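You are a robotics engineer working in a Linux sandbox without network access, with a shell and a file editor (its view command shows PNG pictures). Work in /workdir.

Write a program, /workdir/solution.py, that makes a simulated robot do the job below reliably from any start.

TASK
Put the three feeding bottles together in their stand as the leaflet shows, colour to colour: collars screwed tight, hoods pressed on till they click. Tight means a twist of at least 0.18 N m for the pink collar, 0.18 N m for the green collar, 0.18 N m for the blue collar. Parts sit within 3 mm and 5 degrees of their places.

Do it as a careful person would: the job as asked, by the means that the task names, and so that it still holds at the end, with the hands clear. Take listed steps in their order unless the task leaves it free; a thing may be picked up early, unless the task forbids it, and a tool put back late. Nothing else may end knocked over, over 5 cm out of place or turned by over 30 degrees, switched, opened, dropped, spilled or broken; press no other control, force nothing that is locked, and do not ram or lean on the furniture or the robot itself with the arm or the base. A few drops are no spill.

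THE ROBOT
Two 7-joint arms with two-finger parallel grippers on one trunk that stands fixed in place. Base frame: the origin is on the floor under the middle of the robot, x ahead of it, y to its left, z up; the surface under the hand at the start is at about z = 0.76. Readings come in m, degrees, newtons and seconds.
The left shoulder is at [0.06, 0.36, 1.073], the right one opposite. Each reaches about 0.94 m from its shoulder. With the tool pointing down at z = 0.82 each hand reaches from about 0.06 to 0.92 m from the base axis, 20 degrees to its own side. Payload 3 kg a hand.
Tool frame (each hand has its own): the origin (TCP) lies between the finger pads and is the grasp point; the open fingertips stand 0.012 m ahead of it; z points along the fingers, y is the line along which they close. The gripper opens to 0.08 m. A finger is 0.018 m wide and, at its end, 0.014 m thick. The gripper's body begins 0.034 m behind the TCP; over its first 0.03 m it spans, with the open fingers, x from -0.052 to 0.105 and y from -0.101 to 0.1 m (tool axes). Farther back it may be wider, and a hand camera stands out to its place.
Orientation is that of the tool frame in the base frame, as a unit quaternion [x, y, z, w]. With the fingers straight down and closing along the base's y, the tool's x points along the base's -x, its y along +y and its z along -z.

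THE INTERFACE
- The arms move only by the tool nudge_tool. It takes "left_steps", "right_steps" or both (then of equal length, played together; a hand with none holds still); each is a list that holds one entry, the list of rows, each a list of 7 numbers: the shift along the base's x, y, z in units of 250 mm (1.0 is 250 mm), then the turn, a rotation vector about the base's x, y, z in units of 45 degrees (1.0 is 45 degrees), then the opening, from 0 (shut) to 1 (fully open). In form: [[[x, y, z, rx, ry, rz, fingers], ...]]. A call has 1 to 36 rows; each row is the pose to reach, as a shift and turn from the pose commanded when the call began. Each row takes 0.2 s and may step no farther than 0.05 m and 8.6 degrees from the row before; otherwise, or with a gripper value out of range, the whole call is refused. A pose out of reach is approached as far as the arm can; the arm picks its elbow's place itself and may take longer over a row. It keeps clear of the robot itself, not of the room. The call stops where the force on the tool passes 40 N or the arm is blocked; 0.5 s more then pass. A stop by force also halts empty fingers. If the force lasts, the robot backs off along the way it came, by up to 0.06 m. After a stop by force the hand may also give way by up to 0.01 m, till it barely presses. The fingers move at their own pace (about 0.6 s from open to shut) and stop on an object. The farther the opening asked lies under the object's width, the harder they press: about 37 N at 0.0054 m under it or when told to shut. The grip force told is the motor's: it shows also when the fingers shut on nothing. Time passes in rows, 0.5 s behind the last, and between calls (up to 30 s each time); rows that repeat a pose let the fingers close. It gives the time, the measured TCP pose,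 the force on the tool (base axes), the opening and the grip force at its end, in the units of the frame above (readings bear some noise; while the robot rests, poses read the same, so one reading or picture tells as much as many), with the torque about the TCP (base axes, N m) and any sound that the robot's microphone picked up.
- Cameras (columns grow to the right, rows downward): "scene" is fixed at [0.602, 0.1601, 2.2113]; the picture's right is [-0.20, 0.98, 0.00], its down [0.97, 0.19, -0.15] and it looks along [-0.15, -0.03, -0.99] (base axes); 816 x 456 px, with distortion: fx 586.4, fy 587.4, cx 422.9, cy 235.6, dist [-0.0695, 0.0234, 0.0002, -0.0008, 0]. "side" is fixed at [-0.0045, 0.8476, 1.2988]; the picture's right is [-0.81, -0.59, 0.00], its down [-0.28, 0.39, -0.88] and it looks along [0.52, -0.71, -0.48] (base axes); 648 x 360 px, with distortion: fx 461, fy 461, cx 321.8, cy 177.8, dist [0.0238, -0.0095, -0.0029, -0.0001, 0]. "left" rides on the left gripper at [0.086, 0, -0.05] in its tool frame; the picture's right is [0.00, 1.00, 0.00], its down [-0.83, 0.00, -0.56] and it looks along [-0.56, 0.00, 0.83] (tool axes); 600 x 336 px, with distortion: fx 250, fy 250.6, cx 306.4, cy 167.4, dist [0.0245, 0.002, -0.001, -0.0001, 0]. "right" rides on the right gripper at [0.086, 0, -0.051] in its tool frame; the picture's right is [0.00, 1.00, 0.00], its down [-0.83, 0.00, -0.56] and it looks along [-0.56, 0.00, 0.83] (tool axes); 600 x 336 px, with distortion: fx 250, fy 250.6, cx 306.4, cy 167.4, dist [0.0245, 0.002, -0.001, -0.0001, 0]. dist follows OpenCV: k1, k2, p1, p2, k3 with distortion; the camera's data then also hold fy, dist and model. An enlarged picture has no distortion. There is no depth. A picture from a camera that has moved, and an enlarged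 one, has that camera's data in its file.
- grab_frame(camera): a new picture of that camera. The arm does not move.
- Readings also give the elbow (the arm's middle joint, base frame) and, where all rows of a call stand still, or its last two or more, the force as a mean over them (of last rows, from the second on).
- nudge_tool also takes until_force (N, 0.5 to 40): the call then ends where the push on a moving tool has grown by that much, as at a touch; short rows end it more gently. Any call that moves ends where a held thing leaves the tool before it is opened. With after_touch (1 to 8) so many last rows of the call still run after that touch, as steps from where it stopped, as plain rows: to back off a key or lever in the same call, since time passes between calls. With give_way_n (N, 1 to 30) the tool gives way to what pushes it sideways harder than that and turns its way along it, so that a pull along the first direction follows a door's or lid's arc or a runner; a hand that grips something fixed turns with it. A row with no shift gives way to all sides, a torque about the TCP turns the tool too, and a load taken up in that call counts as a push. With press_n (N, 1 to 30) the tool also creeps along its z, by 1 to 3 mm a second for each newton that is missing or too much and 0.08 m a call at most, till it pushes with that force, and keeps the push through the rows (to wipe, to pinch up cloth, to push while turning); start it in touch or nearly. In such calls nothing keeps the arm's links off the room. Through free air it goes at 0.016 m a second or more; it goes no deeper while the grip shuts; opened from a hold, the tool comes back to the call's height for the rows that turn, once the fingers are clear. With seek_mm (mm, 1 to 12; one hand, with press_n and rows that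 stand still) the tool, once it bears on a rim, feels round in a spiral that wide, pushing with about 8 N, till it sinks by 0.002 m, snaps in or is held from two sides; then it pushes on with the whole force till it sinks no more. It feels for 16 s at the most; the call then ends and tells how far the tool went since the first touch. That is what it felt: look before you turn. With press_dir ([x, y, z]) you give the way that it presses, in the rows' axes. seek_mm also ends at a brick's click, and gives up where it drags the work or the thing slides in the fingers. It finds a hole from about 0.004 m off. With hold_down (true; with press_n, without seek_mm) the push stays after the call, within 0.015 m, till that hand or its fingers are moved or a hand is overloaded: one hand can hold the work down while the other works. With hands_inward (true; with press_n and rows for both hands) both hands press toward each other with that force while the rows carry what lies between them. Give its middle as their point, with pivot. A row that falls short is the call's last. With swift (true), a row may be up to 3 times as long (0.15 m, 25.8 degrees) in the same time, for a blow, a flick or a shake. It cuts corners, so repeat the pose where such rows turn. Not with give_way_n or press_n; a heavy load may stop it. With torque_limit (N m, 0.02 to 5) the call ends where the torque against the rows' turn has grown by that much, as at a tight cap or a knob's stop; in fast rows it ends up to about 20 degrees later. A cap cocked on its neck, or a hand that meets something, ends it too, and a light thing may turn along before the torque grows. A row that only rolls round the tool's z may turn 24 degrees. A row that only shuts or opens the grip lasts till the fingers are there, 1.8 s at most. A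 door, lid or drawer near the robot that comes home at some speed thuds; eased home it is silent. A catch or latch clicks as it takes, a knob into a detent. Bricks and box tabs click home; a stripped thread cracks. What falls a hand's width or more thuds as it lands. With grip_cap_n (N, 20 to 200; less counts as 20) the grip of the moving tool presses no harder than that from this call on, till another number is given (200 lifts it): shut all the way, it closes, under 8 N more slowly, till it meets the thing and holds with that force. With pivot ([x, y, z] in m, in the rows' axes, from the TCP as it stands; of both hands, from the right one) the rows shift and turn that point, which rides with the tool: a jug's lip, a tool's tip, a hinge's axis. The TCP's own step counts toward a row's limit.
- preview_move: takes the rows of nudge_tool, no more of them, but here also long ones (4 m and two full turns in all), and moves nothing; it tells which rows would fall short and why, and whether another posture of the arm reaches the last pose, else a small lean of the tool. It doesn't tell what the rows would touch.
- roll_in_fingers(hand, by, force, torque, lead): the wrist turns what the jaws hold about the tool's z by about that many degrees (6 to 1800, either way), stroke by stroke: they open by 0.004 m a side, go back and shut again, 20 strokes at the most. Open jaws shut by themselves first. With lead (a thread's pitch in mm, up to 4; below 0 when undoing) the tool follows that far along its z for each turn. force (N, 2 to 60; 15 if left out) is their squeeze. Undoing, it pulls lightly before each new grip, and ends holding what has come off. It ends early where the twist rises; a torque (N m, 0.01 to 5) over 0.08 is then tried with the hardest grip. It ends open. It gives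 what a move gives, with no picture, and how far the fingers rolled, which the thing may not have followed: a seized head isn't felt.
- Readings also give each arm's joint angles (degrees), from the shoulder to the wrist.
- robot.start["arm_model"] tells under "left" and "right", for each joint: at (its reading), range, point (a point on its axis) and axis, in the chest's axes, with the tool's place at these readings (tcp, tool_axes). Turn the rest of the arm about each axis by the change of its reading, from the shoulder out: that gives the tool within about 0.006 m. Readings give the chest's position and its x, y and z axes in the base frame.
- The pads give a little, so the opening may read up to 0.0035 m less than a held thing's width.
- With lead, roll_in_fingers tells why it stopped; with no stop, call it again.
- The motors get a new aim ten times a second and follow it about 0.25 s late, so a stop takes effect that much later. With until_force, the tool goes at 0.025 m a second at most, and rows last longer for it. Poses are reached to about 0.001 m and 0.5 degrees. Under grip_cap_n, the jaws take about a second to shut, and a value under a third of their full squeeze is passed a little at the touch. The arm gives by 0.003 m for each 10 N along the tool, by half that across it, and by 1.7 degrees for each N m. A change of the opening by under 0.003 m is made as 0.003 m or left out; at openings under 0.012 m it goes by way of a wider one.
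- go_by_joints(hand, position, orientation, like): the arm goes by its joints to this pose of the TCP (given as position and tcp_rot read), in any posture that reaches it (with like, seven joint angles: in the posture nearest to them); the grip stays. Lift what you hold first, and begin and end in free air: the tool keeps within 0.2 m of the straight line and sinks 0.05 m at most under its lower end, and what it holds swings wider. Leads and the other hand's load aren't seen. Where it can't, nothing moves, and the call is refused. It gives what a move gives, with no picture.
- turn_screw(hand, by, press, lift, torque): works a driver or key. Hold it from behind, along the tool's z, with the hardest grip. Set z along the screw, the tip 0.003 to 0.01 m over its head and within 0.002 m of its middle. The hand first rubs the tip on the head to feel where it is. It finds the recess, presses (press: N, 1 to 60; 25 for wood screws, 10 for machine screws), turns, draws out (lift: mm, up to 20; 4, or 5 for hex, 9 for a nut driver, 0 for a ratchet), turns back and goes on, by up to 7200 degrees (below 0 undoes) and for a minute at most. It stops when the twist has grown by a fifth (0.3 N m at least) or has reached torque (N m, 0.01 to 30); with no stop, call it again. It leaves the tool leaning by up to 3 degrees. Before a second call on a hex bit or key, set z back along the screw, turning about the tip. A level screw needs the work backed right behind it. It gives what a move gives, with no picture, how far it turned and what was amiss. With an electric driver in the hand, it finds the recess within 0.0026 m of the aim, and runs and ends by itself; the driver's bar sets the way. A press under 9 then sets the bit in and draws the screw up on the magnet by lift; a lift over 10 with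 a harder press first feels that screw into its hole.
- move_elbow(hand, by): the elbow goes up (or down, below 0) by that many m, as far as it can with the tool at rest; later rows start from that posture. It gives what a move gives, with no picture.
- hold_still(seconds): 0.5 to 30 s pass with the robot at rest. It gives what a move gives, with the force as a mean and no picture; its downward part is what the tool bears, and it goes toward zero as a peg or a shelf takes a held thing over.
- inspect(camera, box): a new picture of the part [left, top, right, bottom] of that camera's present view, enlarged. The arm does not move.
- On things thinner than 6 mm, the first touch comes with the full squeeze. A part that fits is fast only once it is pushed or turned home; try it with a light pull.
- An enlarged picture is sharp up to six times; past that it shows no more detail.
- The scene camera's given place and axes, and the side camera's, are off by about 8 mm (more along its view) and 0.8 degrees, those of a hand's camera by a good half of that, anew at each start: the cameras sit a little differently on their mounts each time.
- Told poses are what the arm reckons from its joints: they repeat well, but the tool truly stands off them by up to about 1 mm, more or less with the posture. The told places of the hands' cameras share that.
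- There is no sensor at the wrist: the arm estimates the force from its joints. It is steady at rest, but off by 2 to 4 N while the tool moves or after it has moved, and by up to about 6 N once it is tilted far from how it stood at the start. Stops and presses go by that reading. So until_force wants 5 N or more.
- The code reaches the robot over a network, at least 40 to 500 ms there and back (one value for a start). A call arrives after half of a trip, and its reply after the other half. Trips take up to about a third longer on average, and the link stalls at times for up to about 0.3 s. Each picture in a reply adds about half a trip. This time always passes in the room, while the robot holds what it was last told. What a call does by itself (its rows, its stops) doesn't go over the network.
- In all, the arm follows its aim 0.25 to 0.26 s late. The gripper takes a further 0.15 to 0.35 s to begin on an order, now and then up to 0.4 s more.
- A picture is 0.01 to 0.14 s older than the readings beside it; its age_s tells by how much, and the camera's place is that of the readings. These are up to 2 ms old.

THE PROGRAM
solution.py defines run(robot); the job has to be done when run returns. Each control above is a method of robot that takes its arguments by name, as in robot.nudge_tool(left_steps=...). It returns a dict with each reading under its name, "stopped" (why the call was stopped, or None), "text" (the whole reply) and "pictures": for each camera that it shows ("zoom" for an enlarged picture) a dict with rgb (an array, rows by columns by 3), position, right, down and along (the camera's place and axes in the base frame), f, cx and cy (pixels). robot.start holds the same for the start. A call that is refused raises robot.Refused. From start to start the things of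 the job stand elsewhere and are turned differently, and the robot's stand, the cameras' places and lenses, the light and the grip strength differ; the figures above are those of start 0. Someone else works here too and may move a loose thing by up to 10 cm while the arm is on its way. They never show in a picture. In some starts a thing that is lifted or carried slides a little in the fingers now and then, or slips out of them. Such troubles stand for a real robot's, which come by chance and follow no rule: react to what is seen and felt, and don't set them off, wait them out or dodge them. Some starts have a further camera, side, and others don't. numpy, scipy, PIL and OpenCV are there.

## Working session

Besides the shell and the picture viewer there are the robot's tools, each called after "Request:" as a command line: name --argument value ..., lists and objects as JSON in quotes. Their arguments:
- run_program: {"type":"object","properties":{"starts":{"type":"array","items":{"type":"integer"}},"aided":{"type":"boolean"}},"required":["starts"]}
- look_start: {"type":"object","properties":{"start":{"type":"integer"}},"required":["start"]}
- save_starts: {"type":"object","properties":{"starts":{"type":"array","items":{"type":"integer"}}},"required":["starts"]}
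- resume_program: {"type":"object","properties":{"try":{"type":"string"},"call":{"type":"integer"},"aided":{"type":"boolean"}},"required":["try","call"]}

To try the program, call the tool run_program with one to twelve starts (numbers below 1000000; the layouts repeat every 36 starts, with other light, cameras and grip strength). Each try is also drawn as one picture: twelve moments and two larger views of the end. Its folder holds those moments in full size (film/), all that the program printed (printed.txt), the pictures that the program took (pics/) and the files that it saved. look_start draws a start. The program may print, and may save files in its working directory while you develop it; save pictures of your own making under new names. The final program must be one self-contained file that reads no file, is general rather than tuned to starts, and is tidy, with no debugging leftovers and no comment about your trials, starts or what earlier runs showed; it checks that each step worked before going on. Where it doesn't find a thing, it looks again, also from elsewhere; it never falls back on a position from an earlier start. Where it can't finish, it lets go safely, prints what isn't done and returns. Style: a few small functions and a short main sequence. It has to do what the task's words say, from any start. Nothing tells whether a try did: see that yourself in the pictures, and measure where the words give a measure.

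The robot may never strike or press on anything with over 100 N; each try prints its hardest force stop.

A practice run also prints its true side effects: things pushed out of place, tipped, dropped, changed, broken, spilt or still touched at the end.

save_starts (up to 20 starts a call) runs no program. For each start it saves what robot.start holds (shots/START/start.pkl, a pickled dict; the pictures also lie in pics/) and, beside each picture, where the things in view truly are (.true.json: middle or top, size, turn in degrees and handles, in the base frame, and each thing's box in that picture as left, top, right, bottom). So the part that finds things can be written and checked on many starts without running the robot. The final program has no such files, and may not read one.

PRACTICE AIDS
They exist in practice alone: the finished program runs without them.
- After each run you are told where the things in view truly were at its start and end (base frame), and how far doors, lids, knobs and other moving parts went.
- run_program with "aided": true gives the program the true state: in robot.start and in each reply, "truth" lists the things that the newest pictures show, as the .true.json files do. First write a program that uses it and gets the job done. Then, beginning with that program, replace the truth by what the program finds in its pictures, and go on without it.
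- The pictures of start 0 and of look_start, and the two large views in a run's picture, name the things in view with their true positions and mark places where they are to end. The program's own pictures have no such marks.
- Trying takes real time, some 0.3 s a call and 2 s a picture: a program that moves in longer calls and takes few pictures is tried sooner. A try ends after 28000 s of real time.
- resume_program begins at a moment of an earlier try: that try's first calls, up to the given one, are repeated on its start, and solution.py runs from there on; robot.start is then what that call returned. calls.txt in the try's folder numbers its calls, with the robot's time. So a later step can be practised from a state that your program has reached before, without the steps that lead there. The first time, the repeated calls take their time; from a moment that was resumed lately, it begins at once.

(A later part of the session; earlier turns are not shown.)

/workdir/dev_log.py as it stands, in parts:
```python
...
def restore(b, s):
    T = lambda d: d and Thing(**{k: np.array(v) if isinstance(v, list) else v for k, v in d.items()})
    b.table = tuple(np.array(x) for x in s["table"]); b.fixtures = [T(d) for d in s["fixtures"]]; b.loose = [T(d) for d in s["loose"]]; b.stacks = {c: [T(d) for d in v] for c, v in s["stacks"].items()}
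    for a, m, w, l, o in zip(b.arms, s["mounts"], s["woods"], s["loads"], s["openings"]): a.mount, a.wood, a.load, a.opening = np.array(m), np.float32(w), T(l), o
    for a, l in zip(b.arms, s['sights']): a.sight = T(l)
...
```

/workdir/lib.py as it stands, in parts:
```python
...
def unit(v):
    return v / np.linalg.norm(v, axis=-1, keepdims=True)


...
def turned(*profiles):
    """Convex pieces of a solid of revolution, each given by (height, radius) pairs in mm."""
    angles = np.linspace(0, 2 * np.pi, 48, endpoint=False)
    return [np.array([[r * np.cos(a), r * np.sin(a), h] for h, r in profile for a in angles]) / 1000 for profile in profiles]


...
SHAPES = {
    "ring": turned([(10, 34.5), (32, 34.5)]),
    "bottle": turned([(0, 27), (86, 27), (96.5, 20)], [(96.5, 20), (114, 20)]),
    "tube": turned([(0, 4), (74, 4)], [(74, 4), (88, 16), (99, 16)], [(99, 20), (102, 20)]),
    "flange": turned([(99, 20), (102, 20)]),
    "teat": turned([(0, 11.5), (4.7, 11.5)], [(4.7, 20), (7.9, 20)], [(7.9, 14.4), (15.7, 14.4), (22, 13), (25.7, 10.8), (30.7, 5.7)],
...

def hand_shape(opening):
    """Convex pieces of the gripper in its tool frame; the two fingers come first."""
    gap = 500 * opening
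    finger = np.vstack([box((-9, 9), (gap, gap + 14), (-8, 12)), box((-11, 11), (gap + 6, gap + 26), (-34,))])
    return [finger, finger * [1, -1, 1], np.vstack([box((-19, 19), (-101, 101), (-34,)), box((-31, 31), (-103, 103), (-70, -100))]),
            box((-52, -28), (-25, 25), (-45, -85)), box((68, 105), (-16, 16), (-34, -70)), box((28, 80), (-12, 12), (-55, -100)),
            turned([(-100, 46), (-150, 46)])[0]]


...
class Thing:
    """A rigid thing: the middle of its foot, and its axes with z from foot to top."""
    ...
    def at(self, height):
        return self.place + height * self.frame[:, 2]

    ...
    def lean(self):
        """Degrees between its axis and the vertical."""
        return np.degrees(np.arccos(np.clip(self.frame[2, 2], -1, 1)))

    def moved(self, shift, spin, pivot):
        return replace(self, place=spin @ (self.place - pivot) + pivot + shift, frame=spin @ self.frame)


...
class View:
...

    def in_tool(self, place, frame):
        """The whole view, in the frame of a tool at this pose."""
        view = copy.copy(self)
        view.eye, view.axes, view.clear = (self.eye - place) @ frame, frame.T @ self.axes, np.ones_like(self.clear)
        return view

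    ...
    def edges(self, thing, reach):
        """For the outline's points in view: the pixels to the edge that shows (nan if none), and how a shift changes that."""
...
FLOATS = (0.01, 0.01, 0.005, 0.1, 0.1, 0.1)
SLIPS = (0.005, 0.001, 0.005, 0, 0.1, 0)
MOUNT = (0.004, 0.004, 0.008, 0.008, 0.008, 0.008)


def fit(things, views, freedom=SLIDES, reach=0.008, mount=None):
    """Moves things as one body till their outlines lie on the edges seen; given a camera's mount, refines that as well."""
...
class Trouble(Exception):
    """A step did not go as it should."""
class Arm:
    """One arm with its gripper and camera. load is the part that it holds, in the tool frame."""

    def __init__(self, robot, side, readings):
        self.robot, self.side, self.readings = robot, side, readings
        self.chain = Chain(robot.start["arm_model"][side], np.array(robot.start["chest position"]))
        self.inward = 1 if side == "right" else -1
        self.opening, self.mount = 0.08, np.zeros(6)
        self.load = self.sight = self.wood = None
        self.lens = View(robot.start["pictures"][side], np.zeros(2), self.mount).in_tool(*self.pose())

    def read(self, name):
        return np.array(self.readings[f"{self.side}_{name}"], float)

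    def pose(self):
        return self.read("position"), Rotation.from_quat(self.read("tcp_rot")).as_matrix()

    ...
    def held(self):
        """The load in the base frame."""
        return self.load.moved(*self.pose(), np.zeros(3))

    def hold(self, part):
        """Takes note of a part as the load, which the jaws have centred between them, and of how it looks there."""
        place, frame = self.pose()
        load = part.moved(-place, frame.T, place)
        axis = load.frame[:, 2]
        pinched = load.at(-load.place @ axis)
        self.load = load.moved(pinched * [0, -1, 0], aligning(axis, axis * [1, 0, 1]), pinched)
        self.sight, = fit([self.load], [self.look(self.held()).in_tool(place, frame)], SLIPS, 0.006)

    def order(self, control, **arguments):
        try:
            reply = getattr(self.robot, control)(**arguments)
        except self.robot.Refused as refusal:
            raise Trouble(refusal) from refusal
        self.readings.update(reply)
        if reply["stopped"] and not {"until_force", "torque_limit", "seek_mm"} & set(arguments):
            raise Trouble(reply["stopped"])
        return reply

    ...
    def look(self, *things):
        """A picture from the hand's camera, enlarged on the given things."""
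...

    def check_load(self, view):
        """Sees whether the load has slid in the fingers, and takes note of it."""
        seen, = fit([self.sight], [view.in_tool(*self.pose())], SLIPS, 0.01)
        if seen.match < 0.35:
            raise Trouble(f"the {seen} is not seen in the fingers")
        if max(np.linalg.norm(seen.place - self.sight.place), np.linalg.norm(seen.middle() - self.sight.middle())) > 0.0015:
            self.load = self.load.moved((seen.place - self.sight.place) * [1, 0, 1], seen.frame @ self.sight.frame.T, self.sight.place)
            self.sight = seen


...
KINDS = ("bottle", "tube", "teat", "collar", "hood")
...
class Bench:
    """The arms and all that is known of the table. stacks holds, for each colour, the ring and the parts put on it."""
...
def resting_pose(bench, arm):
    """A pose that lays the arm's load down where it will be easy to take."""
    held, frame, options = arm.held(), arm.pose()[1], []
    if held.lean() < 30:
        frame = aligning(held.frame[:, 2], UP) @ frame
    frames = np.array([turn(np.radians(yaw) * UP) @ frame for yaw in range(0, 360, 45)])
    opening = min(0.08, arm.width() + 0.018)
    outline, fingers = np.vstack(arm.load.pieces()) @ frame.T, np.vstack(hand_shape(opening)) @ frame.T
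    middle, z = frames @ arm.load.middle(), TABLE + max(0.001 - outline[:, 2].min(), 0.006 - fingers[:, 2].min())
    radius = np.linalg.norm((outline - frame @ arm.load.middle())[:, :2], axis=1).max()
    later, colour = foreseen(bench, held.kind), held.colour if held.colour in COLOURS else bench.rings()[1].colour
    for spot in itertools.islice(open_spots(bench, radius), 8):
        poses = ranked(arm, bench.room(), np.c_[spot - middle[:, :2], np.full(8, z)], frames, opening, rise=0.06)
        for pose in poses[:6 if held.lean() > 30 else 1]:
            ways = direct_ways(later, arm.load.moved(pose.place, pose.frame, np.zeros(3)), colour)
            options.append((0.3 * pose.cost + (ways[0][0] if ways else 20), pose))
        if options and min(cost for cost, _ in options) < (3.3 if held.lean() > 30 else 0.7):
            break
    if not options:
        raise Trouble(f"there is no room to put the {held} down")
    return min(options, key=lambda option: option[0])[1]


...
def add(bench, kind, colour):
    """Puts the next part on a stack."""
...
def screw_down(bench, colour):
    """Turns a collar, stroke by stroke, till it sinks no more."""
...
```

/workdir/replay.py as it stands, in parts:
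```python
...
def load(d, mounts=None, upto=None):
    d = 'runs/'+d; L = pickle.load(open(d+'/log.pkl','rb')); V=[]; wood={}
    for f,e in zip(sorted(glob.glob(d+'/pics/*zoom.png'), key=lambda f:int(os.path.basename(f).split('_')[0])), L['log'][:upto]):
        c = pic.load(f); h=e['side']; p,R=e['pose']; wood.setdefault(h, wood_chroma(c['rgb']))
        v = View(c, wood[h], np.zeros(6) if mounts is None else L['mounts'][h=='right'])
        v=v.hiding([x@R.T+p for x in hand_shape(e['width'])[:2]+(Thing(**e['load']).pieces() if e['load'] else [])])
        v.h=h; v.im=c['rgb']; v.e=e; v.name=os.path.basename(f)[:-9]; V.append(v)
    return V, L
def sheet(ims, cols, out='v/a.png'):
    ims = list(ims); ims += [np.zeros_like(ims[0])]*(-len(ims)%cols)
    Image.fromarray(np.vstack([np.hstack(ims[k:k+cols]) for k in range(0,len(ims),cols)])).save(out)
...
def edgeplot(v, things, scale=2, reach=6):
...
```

```bash
cd /workdir && cat > t10.py <<'E'
from replay import *
V,L=load(sys.argv[1],mounts=1)
ims=[]
for k in map(int,sys.argv[2:]):
    v=V[k]; print(k,v.e['who'],v.e['width'])
    if v.e['load'] and v.e['who']!='x': ims.append(edgeplot(v.in_tool(*v.e['pose']),[Thing(**v.e['load'])],1))
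    else: ims.append(edgeplot(v,fit([Thing(**t) for t in v.e['things']],[v]),1))
sheet(ims,2)
E
python3 t10.py 022_start1 -9 -8 -6 -5 -2 -1
```

```text
-9 pick 0.0467
-8 hold 0.0205
-6 line_up 0.0202
-5 verify 0.0461
-2 hold 0.0205
-1 confirm 0.0198
```

View /workdir/v/a.png

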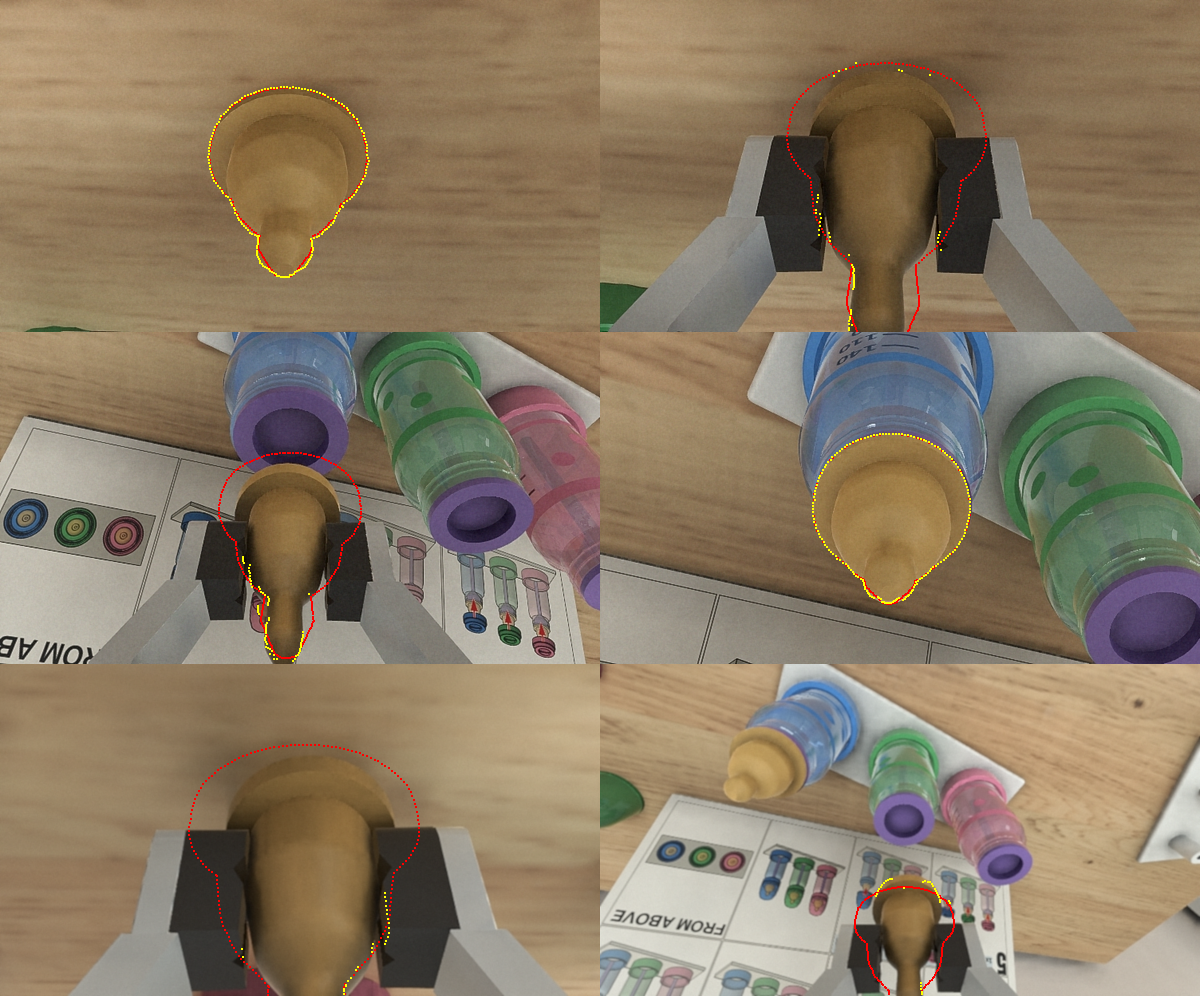

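```bash
cd /workdir && cat > t12.py <<'E'
from replay import *
import lib
from scipy.optimize import minimize
V,L=load('022_start1',mounts=1)
base=[p.copy() for p in SHAPES['teat']]
F=np.diag([-1.,1,-1])
for sx,sy in ((1,.7),(1,.74),(1.05,.72),(.95,.72)):
    lib.SHAPES['sq']=[p*[sx,sy,1] for p in base]
    for fr in ((.005,.001,.005,0,.1,0),(.005,.001,.005,0,0,0),(0,.001,.005,0,0,0)):
        out=[]
        for k in (-8,-7,-6,-2,-1):
            v=V[k]; t=Thing('sq','amber',np.array([0,0,.022]),F); r,=fit([t],[v.in_tool(*v.e['pose'])],fr,.006)
            out.append('%s %.0f %.2f'%(((r.place-t.place)*1000).round(1)[[0,2]].tolist(),np.degrees(r.frame[0,2]),r.match))
        print(sx,sy,' | '.join(out))
# bottle profile
obs=[]
for v in V:
    if v.e['who']=='pick' and v.e['things'][0]['kind']=='bottle':
        t=Thing(**v.e['things'][0]); obs.append((v,fit([t],[v])[0]))
    if v.e['who'] in('hold',) and v.e['load']['kind']=='bottle': obs.append((v.in_tool(*v.e['pose']),Thing(**v.e['load'])))
def shape(x):
    r0,rw,hw,rs,hs,hn,rn,top=x
    return turned([(0,r0),(12,r0),(hw,rw)],[(hw,rw),(hs-8,rs),(hs,rs),(hn,rn)],[(hn,rn),(top,rn)])
def cost(x):
    lib.SHAPES['bottle']=shape(x); g=np.concatenate([v.edges(t,6)[1] for v,t in obs]); g=g[np.isfinite(g)]
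    return np.mean(np.minimum(abs(g),3))
x0=np.array([27,26,40,27.5,86,96.5,20,114.]); print(cost(np.array([27,27,40,27,86,96.5,20,114.])))
r=minimize(cost,x0,method='Nelder-Mead',options=dict(maxfev=500,initial_simplex=np.vstack([x0,x0+np.diag([1,-1,10,1,3,3,1,1])]))); print(r.x.round(1),r.fun)
cost(r.x)
lib.SHAPES['sq']=[p*[1,.72,1] for p in base]
t=Thing('sq','amber',np.array([0,0,.022]),F)
sheet([edgeplot(v,[t],1) for v,t in obs[2:4]]+[edgeplot(V[k].in_tool(*V[k].e['pose']),[t],1) for k in (-8,-6)],2)
E
python3 t12.py
```

```text
1 0.7 [3.6, -2.9] -5 0.72 | [4.9, 0.4] -7 0.87 | [3.8, 1.6] -8 0.83 | [2.9, -1.7] -8 0.70 | [2.2, 5.1] -2 0.95
1 0.7 [2.2, -3.6] 0 0.72 | [2.9, -0.2] 0 0.79 | [1.6, 0.7] 0 0.75 | [1.3, -3.3] 0 0.67 | [1.4, 5.2] 0 0.95
1 0.7 [0.0, -1.6] 0 0.70 | [0.0, 2.4] 0 0.74 | [0.0, 2.3] 0 0.76 | [0.0, -2.1] 0 0.69 | [0.0, 6.4] 0 0.94
1 0.74 [-0.6, -0.0] -3 0.73 | [1.2, 2.2] -3 0.82 | [-0.3, 3.6] -3 0.80 | [-2.2, -0.4] 0 0.74 | [-0.9, 7.2] -0 0.92
1 0.74 [-1.6, -0.2] 0 0.73 | [0.5, 1.9] 0 0.83 | [-1.0, 3.0] 0 0.79 | [-2.2, -0.3] 0 0.74 | [-1.0, 7.2] 0 0.92
1 0.74 [0.0, -1.8] 0 0.68 | [0.0, 2.3] 0 0.84 | [0.0, 2.0] 0 0.76 | [0.0, -2.4] 0 0.62 | [0.0, 6.5] 0 0.92
1.05 0.72 [1.4, -1.5] -6 0.73 | [2.8, 1.8] -7 0.88 | [1.9, 2.8] -8 0.81 | [0.4, -0.9] -6 0.71 | [0.1, 6.6] -3 0.95
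1.05 0.72 [-0.3, -2.2] 0 0.72 | [0.6, 1.1] 0 0.78 | [-0.6, 1.9] 0 0.76 | [-1.4, -1.7] 0 0.69 | [-1.0, 6.6] 0 0.93
1.05 0.72 [0.0, -2.5] 0 0.70 | [0.0, 1.6] 0 0.81 | [0.0, 1.3] 0 0.74 | [0.0, -3.0] 0 0.64 | [0.0, 5.8] 0 0.90
0.95 0.72 [1.5, -1.3] -2 0.75 | [3.6, 1.1] -3 0.87 | [2.3, 2.4] -4 0.83 | [-0.1, -1.5] 0 0.73 | [1.0, 5.8] 1 0.93
0.95 0.72 [1.2, -2.0] 0 0.73 | [2.7, 0.7] 0 0.82 | [1.3, 1.7] 0 0.80 | [-0.2, -1.3] 0 0.74 | [1.4, 5.8] 0 0.94
0.95 0.72 [0.0, -0.8] 0 0.74 | [0.0, 3.2] 0 0.69 | [0.0, 3.0] 0 0.76 | [0.0, -1.4] 0 0.74 | [0.0, 6.9] 0 0.94
1.6103569350046356
[ 27.3  27.5  44.9  27.9  84.9  98.   20.6 113.7] 1.1913427555346694
```

View /workdir/v/a.png

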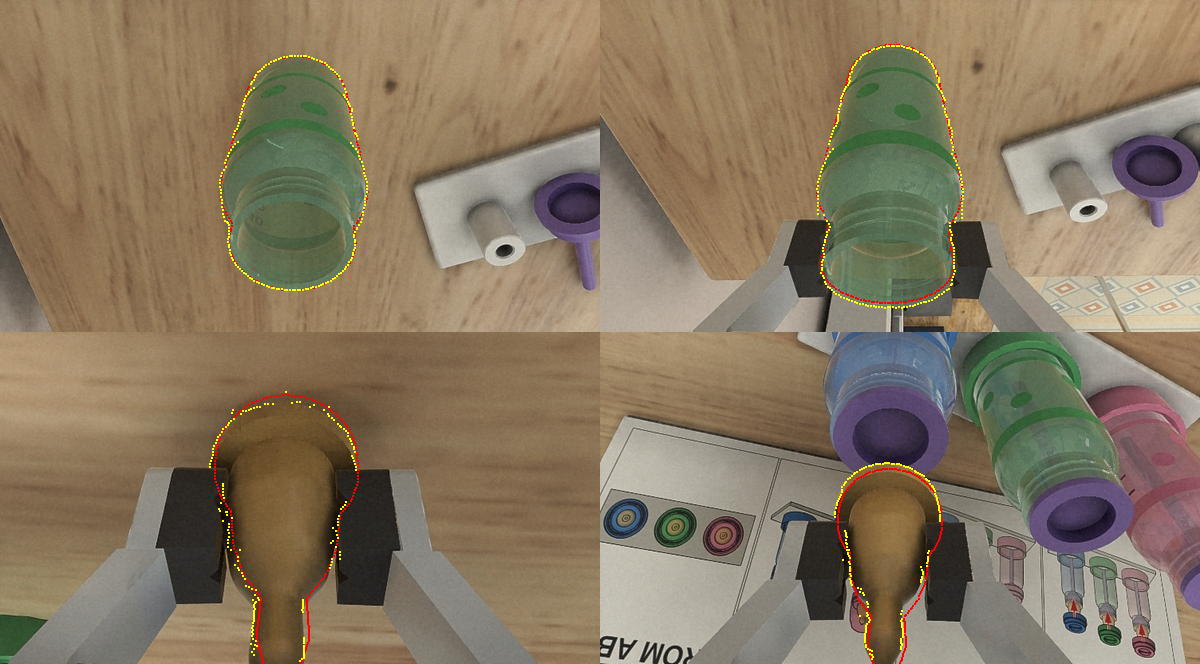

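```bash
cd /workdir && cat >> replay.py <<'E'
def same(v, f=600, size=(300,400), c=(150,60)):
    M=np.array([[f/v.f,0,c[0]-f/v.f*v.centre[0]],[0,f/v.f,c[1]-f/v.f*v.centre[1]]])
    return cv2.warpAffine(v.im,M,size,flags=cv2.INTER_CUBIC)
E
python3 - <<'E'
import os; os.chdir('/workdir')
import sys; sys.path.insert(0,'.')
from replay import *
V,L=load('022_start1',mounts=1)
sheet([same(V[k],size=(240,400),c=(120,-20)) for k in (-8,-7,-6,-2,-1)],5)
E
grep -A12 "pick right teat" runs/022_start1/trace.txt | cut -c1-140; tail -6 runs/022_start1/trace.txt | cut -c1-140
```

```text
 205  361.0 == pick right teat cost 0.1 open 0.046
 206  365.8   l go  [0.37, 0.4998, 1.1703] F [0.1, 1.9, 1.0] Tz -0.08 w 0.0461 
 207  367.9   r go  [0.458, -0.1211, 0.9816] F [0.6, -1.6, 0.3] Tz 0.18 w 0.08 
 208  367.9 look 59 right confirm
 209  369.9   r jaws  [0.4581, -0.121, 0.9814] F [0.6, -1.6, 0.3] Tz 0.17 w 0.0461 
 210  371.9   r pick  [0.459, -0.1211, 0.837] F [-0.2, 0.1, 0.1] Tz 0.19 w 0.0461 
 211  371.9 look 60 right pick
 211  371.9    fit pick teat moved [-0.6, 1.4, 0.0] turned 0.0 match 0.88 [0.4579, -0.1194, 0.7821]
 212  373.4   r pick  [0.4576, -0.1186, 0.823] F [-0.5, 0.0, 0.6] Tz 0.09 w 0.0461 
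 213  376.1   r pick  [0.4578, -0.1196, 0.7816] F [-0.1, -0.2, 0.1] Tz -0.08 w 0.0461 
 214  378.1   r jaws  [0.4579, -0.1198, 0.7818] F [0.1, -0.4, -0.8] Tz -0.1 w 0.0205 
 215  378.1 look 61 right hold
 215  378.1    fit hold teat moved [-9.2, 1.6, 6.8] turned 25.5 match 0.43 [-0.0091, 0.0016, 0.0065]
 216  380.8   r rise  [0.4579, -0.12, 0.9819] F [0.0, -0.6, -1.9] Tz 0.13 w 0.0202 
 216  380.8 == line_up right green
 217  384.0   r go  [0.5618, 0.1813, 0.9788] F [1.2, -2.9, -0.1] Tz 0.04 w 0.0198 
 218  384.0 look 62 right confirm
 218  384.0    fit check_load teat moved [-1.2, -1.2, 9.8] turned 17.7 match 0.32 [-0.0103, 0.0004, 0.0163]
 218  384.0 !! the teat is not seen in the fingers
```

View /workdir/v/a.png

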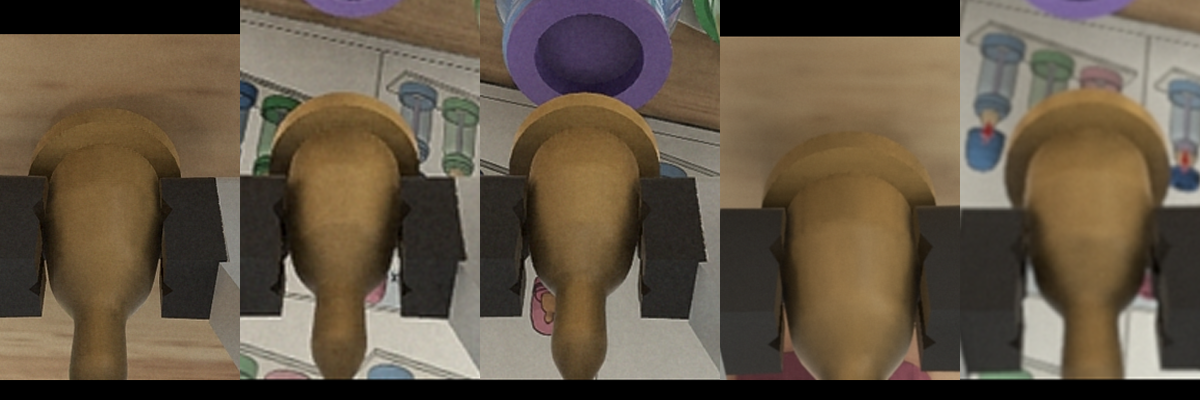

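```bash
cd /workdir && python3 - <<'E'
s=open('src/b_shapes.py').read()
s=s.replace('turned([(0, 27), (86, 27), (96.5, 20)], [(96.5, 20), (114, 20)])','turned([(0, 27.3), (85, 27.8), (98, 20.7)], [(98, 20.7), (114, 20.7)])')
s=s.replace('''}


def hand_shape''','''}
SHAPES["squeezed teat"] = [piece * [1, 0.73, 1] for piece in SHAPES["teat"]]


def hand_shape''')
s=s.replace('''    def moved(self''','''    def placed(self, place, frame):
        """The thing, known in a frame at this pose, in the outer frame."""
        return self.moved(place, frame, np.zeros(3))

    def moved(self''')
open('src/b_shapes.py','w').write(s)
s=open('src/c_view.py').read()
s=s.replace('''    def in_tool(self, place, frame):
        """The whole view, in the frame of a tool at this pose."""''','''    def within(self, place, frame):
        """The whole view, in a frame at this pose."""''').replace("SLIPS = (0.005, 0.001, 0.005, 0, 0.1, 0)\n","SLIPS = (0.005, 0.001, 0.005, 0, 0.1, 0)\nSINKS = (0, 0.001, 0.005, 0, 0, 0)\n")
open('src/c_view.py','w').write(s)
s=open('src/f_arm.py').read()
s=s.replace('.in_tool(*self.pose())\n','.within(*self.pose())\n').replace("self.load.moved(*self.pose(), np.zeros(3))","self.load.placed(*self.pose())")
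old=s[s.index('        load = part.moved(-place, frame.T, place)'):s.index('    def order')]
s=s.replace(old,'''        load, flat = part.moved(-place, frame.T, place), np.array([1, 0, 1])
        along, axis = -load.place @ load.frame[:, 2], unit(load.frame[:, 2] * flat)
        axes = np.array([np.cross([0, 1, 0], axis), [0, 1, 0], axis]).T
        self.load = self.sight = replace(load, place=load.at(along) * flat - along * axis, frame=axes)
        slip = self.slip(self.look(self.held()))
        self.sight = slip.placed(self.sight.place, self.sight.frame)

    def slip(self, view):
        """How the load seems to have moved, in its own frame, since its sight was noted."""
        soft, sight = self.load.kind == "teat", self.sight.placed(*self.pose())
        model = Thing("squeezed teat" if soft else self.load.kind, self.load.colour, np.zeros(3), np.eye(3))
        return fit([model], [view.within(sight.place, sight.frame)], SINKS if soft else SLIPS, 0.012)[0]

    def check_load(self, view):
        """Sees whether the load has slid in the fingers, and takes note of it."""
        slip = self.slip(view)
        if slip.match < 0.35:
            raise Trouble(f"the {self.load} is not seen in the fingers")
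        slip = replace(slip, kind=self.load.kind, place=slip.place * [1, 0, 1])
        if np.linalg.norm(slip.place) > 0.0015 or slip.lean() > 3:
            self.load, self.sight = (slip.placed(thing.place, thing.frame) for thing in (self.load, self.sight))

''')
s=s[:s.rindex('\n    def check_load')]
s=s.replace('"""One arm with its gripper and camera. load is the part that it holds, in the tool frame."""','"""One arm with its gripper and camera. load is the part that it holds and sight where that seems to be, in the tool frame."""')
open('src/f_arm.py','w').write(s)
s=open('src/i_plan.py').read()
s=s.replace("arm.load.moved(pose.place, pose.frame, np.zeros(3))","arm.load.placed(pose.place, pose.frame)")
open('src/i_plan.py','w').write(s)
E
sed -i 's/in_tool/within/g' t10.py t12.py
cat > resume.py <<'E'
"""resume.py RUN CALL -> prints dev code that restores the bench as it was after that call"""
import pickle,sys,base64,zlib
s=pickle.load(open(f'runs/{sys.argv[1]}/log.pkl','rb'))['states'][int(sys.argv[2])]
print('import base64,zlib\nSAVED=pickle.loads(zlib.decompress(base64.b64decode(%r)))\nSTATE["calls"]=%s'%(base64.b64encode(zlib.compress(s)),sys.argv[2]))
E
cat > dev_stop.py <<'E'
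def dev_run(robot):
    bench = Bench(robot); restore(bench, SAVED)
    for kind, colour in itertools.product(KINDS, list(bench.stacks)):
        if len(bench.stacks[colour]) <= KINDS.index(kind) + 1:
            add(bench, kind, colour)
            if kind == "collar": screw_down(bench, colour)
E
cat > tr.sh <<'E'
#!/bin/sh
# short form of a run's trace
grep "==\|fit\|touch\|press\|!!" runs/$1/trace.txt | grep -v "== lower\|== line_up\|== verify" | sed 's/stopped in row \([0-9]*\).*as was asked.*/STOP/; s/fit //; s/moved //; s/turned/t/; s/match/m/' | tr -s ' ' | cut -c1-${2:-150}
E
chmod +x tr.sh; ./build.sh lib.py && (cat lib.py dev_log.py; python3 resume.py 022_start1 206; cat dev_stop.py) > solution.py && python3 -c "import solution"; tail -30 src/f_arm.py | head -8
```

```text
        return self.nudge(place - now, spin, min(35, int(np.ceil(rows))), **options)

    def touch(self, place):
        """Goes gently toward a place; tells whether something was met on the way."""
        return bool(self.glide(place, pace=0.005, until_force=7)["stopped"])

    def press(self, force, turn_by=0, rows=6, **options):
        """Pushes straight down with a force, turning about the vertical meanwhile."""
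```

Request:
resume_program --try "022_start1" --call 206

```text
start 1: the program crashed; ended at 366 s after 0 calls; force stops 0; side effects: none; picture: runs/023_start1/film.png
truly, at the start (base frame, m): bottle stand middle [0.564, 0.182, 0.776], turned -103.0 degrees; pink feeding bottle middle [0.448, 0.146, 0.817], turned 1.0 degrees; vent tube middle [0.396, 0.527, 0.771], turned 127.0 degrees; teat middle [0.458, -0.12, 0.782], turned -98.0 degrees; green feeding bottle middle [0.688, 0.489, 0.817], turned 128.0 degrees; vent tube middle [0.513, 0.572, 0.775], turned 31.0 degrees; teat middle [0.361, 0.172, 0.782], turned 155.0 degrees; blue feeding bottle middle [0.591, 0.378, 0.817], turned -34.0 degrees; vent tube middle [0.405, 0.255, 0.771], turned 70.0 degrees; teat middle [0.39, 0.052, 0.782], turned 167.0 degrees; pink collar middle [0.546, -0.12, 0.769], turned -36.0 degrees; pink hood middle [0.387, -0.208, 0.785], turned -92.0 degrees; green collar middle [0.493, -0.023, 0.769], turned -45.0 degrees; green hood middle [0.687, -0.126, 0.785], turned -28.0 degrees; blue collar middle [0.568, -0.336, 0.769], turned 109.0 degrees; blue hood middle [0.523, -0.221, 0.785], turned 105.0 degrees
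truly, at the end (base frame, m): bottle stand middle [0.564, 0.182, 0.776], turned -103.0 degrees; pink feeding bottle middle [0.583, 0.264, 0.827], turned 16.0 degrees; vent tube middle [0.582, 0.264, 0.836], turned -40.0 degrees; teat middle [0.458, -0.12, 0.782], turned -98.0 degrees; green feeding bottle middle [0.563, 0.181, 0.827], turned 101.0 degrees; vent tube middle [0.563, 0.181, 0.836], turned -63.0 degrees; teat middle [0.361, 0.172, 0.782], turned 155.0 degrees; blue feeding bottle middle [0.545, 0.099, 0.827], turned -61.0 degrees; vent tube middle [0.544, 0.099, 0.836], turned -133.0 degrees; teat middle [0.544, 0.099, 0.904], turned -177.0 degrees; pink collar middle [0.546, -0.12, 0.769], turned -36.0 degrees; pink hood middle [0.387, -0.208, 0.785], turned -92.0 degrees; green collar middle [0.493, -0.023, 0.769], turned -45.0 degrees; green hood middle [0.687, -0.126, 0.785], turned -28.0 degrees; blue collar middle [0.568, -0.336, 0.769], turned 109.0 degrees; blue hood middle [0.523, -0.221, 0.785], turned 105.0 degrees
nch"] = self
    ~~~~~^^^^^^^^^^^^^
  File "solution.py", line 611, in __init__
    self.arms = [Arm(robot, side, readings) for side in LOOKOUTS]
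                 ~~~^^^^^^^^^^^^^^^^^^^^^^^
  File "solution.py", line 400, in __init__
    self.lens = View(robot.start["pictures"][side], np.zeros(2), self.mount).within(*self.pose())
                     ~~~~~~~~~~~~~~~~~~~~~~~^^^^^^
KeyError: 'left'

Traceback (most recent call last):
  File "solution.py", line 1184, in run
    b = STATE["bench"]
        ~~~~~^^^^^^^^^
KeyError: 'bench'
```

```bash
cd /workdir && wc -l src/*.py && cat resume.py dev_log.py dev_stop.py tr.sh build.sh
```

```text
   39 src/a_head.py
   69 src/b_shapes.py
  139 src/c_view.py
   76 src/d_find.py
   57 src/e_chain.py
  107 src/f_arm.py
  104 src/g_room.py
  117 src/h_bench.py
  143 src/i_plan.py
  216 src/j_skills.py
   37 src/k_main.py
 1104 total
"""resume.py RUN CALL -> prints dev code that restores the bench as it was after that call"""
import pickle,sys,base64,zlib
s=pickle.load(open(f'runs/{sys.argv[1]}/log.pkl','rb'))['states'][int(sys.argv[2])]
print('import base64,zlib\nSAVED=pickle.loads(zlib.decompress(base64.b64decode(%r)))\nSTATE["calls"]=%s'%(base64.b64encode(zlib.compress(s)),sys.argv[2]))


import pickle, time, traceback, sys
LOG, TRACE, STATE = [], [], {}
def _plain(x):
    if isinstance(x, Thing): return dict(vars(x))
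    return x
def _state(b):
    return dict(table=b.table, fixtures=[_plain(t) for t in b.fixtures], loose=[_plain(t) for t in b.loose], stacks={c: [_plain(t) for t in s] for c, s in b.stacks.items()},
                mounts=[a.mount.copy() for a in b.arms], woods=[a.wood for a in b.arms], loads=[_plain(a.load) for a in b.arms], sights=[_plain(a.sight) for a in b.arms], openings=[a.opening for a in b.arms])
def say(*a):
    b = STATE["bench"]; TRACE.append("%4d %6.1f " % (STATE.get("calls", 0), b.arms[0].readings["clock"]) + " ".join(str(np.round(x, 4).tolist()) if isinstance(x, (np.ndarray, float)) else str(x) for x in a))
_init = Bench.__init__
def init(self, robot):
    _init(self, robot); STATE["bench"] = self
Bench.__init__ = init
_look = Arm.look
def look(self, *things):
    v = _look(self, *things); STATE["calls"] = STATE.get("calls", 0) + 1
    LOG.append(dict(side=self.side, pose=self.pose(), q=self.posture(), width=self.width(), load=_plain(self.load), state=_state(STATE["bench"]), call=STATE["calls"],
                    things=[_plain(t) for t in things], who=sys._getframe(1).f_code.co_name, truth=STATE.pop("truth", None)))
    say("look", len(LOG) - 1, self.side, LOG[-1]["who"]); return v
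Arm.look = look
_order = Arm.order
def order(self, control, **kw):
    try:
        return _order(self, control, **kw)
    finally:
        r = self.readings; STATE["calls"] = STATE.get("calls", 0) + 1
        STATE.setdefault("states", {})[STATE["calls"]] = pickle.dumps(_state(STATE["bench"]))
        f = sys._getframe(1)
        while f.f_code.co_name in ("nudge", "glide", "swing", "travel"): f = f.f_back
        say(" ", self.side[0], f.f_code.co_name, {k: v for k, v in kw.items() if k in ("press_n", "seek_mm", "torque_limit")} or "", self.read("position"), "F", self.read("contact_force"), "Tz", float(self.read("wrist_torque")[2]), "w", self.width(),
            (r["stopped"] or "")[:90], *[l[:150] for l in r["text"].split("\n") if "heard" in l or "seek" in l])
Arm.order = order
_fit = fit
def fit(things, views, freedom=SLIDES, reach=0.008, mount=None):
    out = _fit(things, views, freedom, reach, mount); who = sys._getframe(1).f_code.co_name
    if who not in ("find", "find_stand"):
        say("   fit", who, things[0], "moved", ((out[0].middle() - things[0].middle()) * 1000).round(1), "turned %.1f" % np.degrees(np.arccos(np.clip(out[0].frame[:, 2] @ things[0].frame[:, 2], -1, 1))), "match %.2f" % out[0].match, out[0].middle())
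    return out
def _traced(fn):
    def inner(*a, **k):
        say("==", fn.__name__, *[str(x) if not isinstance(x, (Pose, Arm)) else ("cost %.1f open %.3f" % (x.cost, x.opening) if isinstance(x, Pose) else x.side) for x in a if isinstance(x, (str, Thing, Arm, Pose))])
        try: return fn(*a, **k)
        except Trouble as t:
            if not getattr(t, "told", 0): say("!!", t); t.told = 1
            raise
    return inner
for _n in ("pick", "lay_down", "add", "screw_down", "recover", "make_room", "line_up", "lower", "verify"): globals()[_n] = _traced(globals()[_n])
def restore(b, s):
    T = lambda d: d and Thing(**{k: np.array(v) if isinstance(v, list) else v for k, v in d.items()})
    b.table = tuple(np.array(x) for x in s["table"]); b.fixtures = [T(d) for d in s["fixtures"]]; b.loose = [T(d) for d in s["loose"]]; b.stacks = {c: [T(d) for d in v] for c, v in s["stacks"].items()}
    for a, m, w, l, o in zip(b.arms, s["mounts"], s["woods"], s["loads"], s["openings"]): a.mount, a.wood, a.load, a.opening = np.array(m), np.float32(w), T(l), o
    for a, l in zip(b.arms, s['sights']): a.sight = T(l)
_run = run
def run(robot):
    t0 = time.time()
    try:
        globals().get("dev_run", _run)(robot)
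    except Exception:
        print(traceback.format_exc()[-400:])
    finally:
        b = STATE["bench"]
        pickle.dump(dict(log=LOG, things=[_plain(t) for t in b.things()], table=b.table, mounts=[a.mount for a in b.arms], states=STATE.get("states")), open("log.pkl", "wb"))
        open("trace.txt", "w").write("\n".join(TRACE) + "\n")
        print("real", round(time.time() - t0), "sim", b.arms[0].readings["clock"])
def dev_run(robot):
    bench = Bench(robot); restore(bench, SAVED)
    for kind, colour in itertools.product(KINDS, list(bench.stacks)):
        if len(bench.stacks[colour]) <= KINDS.index(kind) + 1:
            add(bench, kind, colour)
            if kind == "collar": screw_down(bench, colour)
#!/bin/sh
# short form of a run's trace
grep "==\|fit\|touch\|press\|!!" runs/$1/trace.txt | grep -v "== lower\|== line_up\|== verify" | sed 's/stopped in row \([0-9]*\).*as was asked.*/STOP/; s/fit //; s/moved //; s/turned/t/; s/match/m/' | tr -s ' ' | cut -c1-${2:-150}
#!/bin/sh
# concatenates src/*.py into $1
python3 - "$1" <<'PY'
import glob,sys
open(sys.argv[1],'w').write('\n\n\n'.join(open(f).read().strip('\n') for f in sorted(glob.glob('/workdir/src/*.py')))+'\n')
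PY
```

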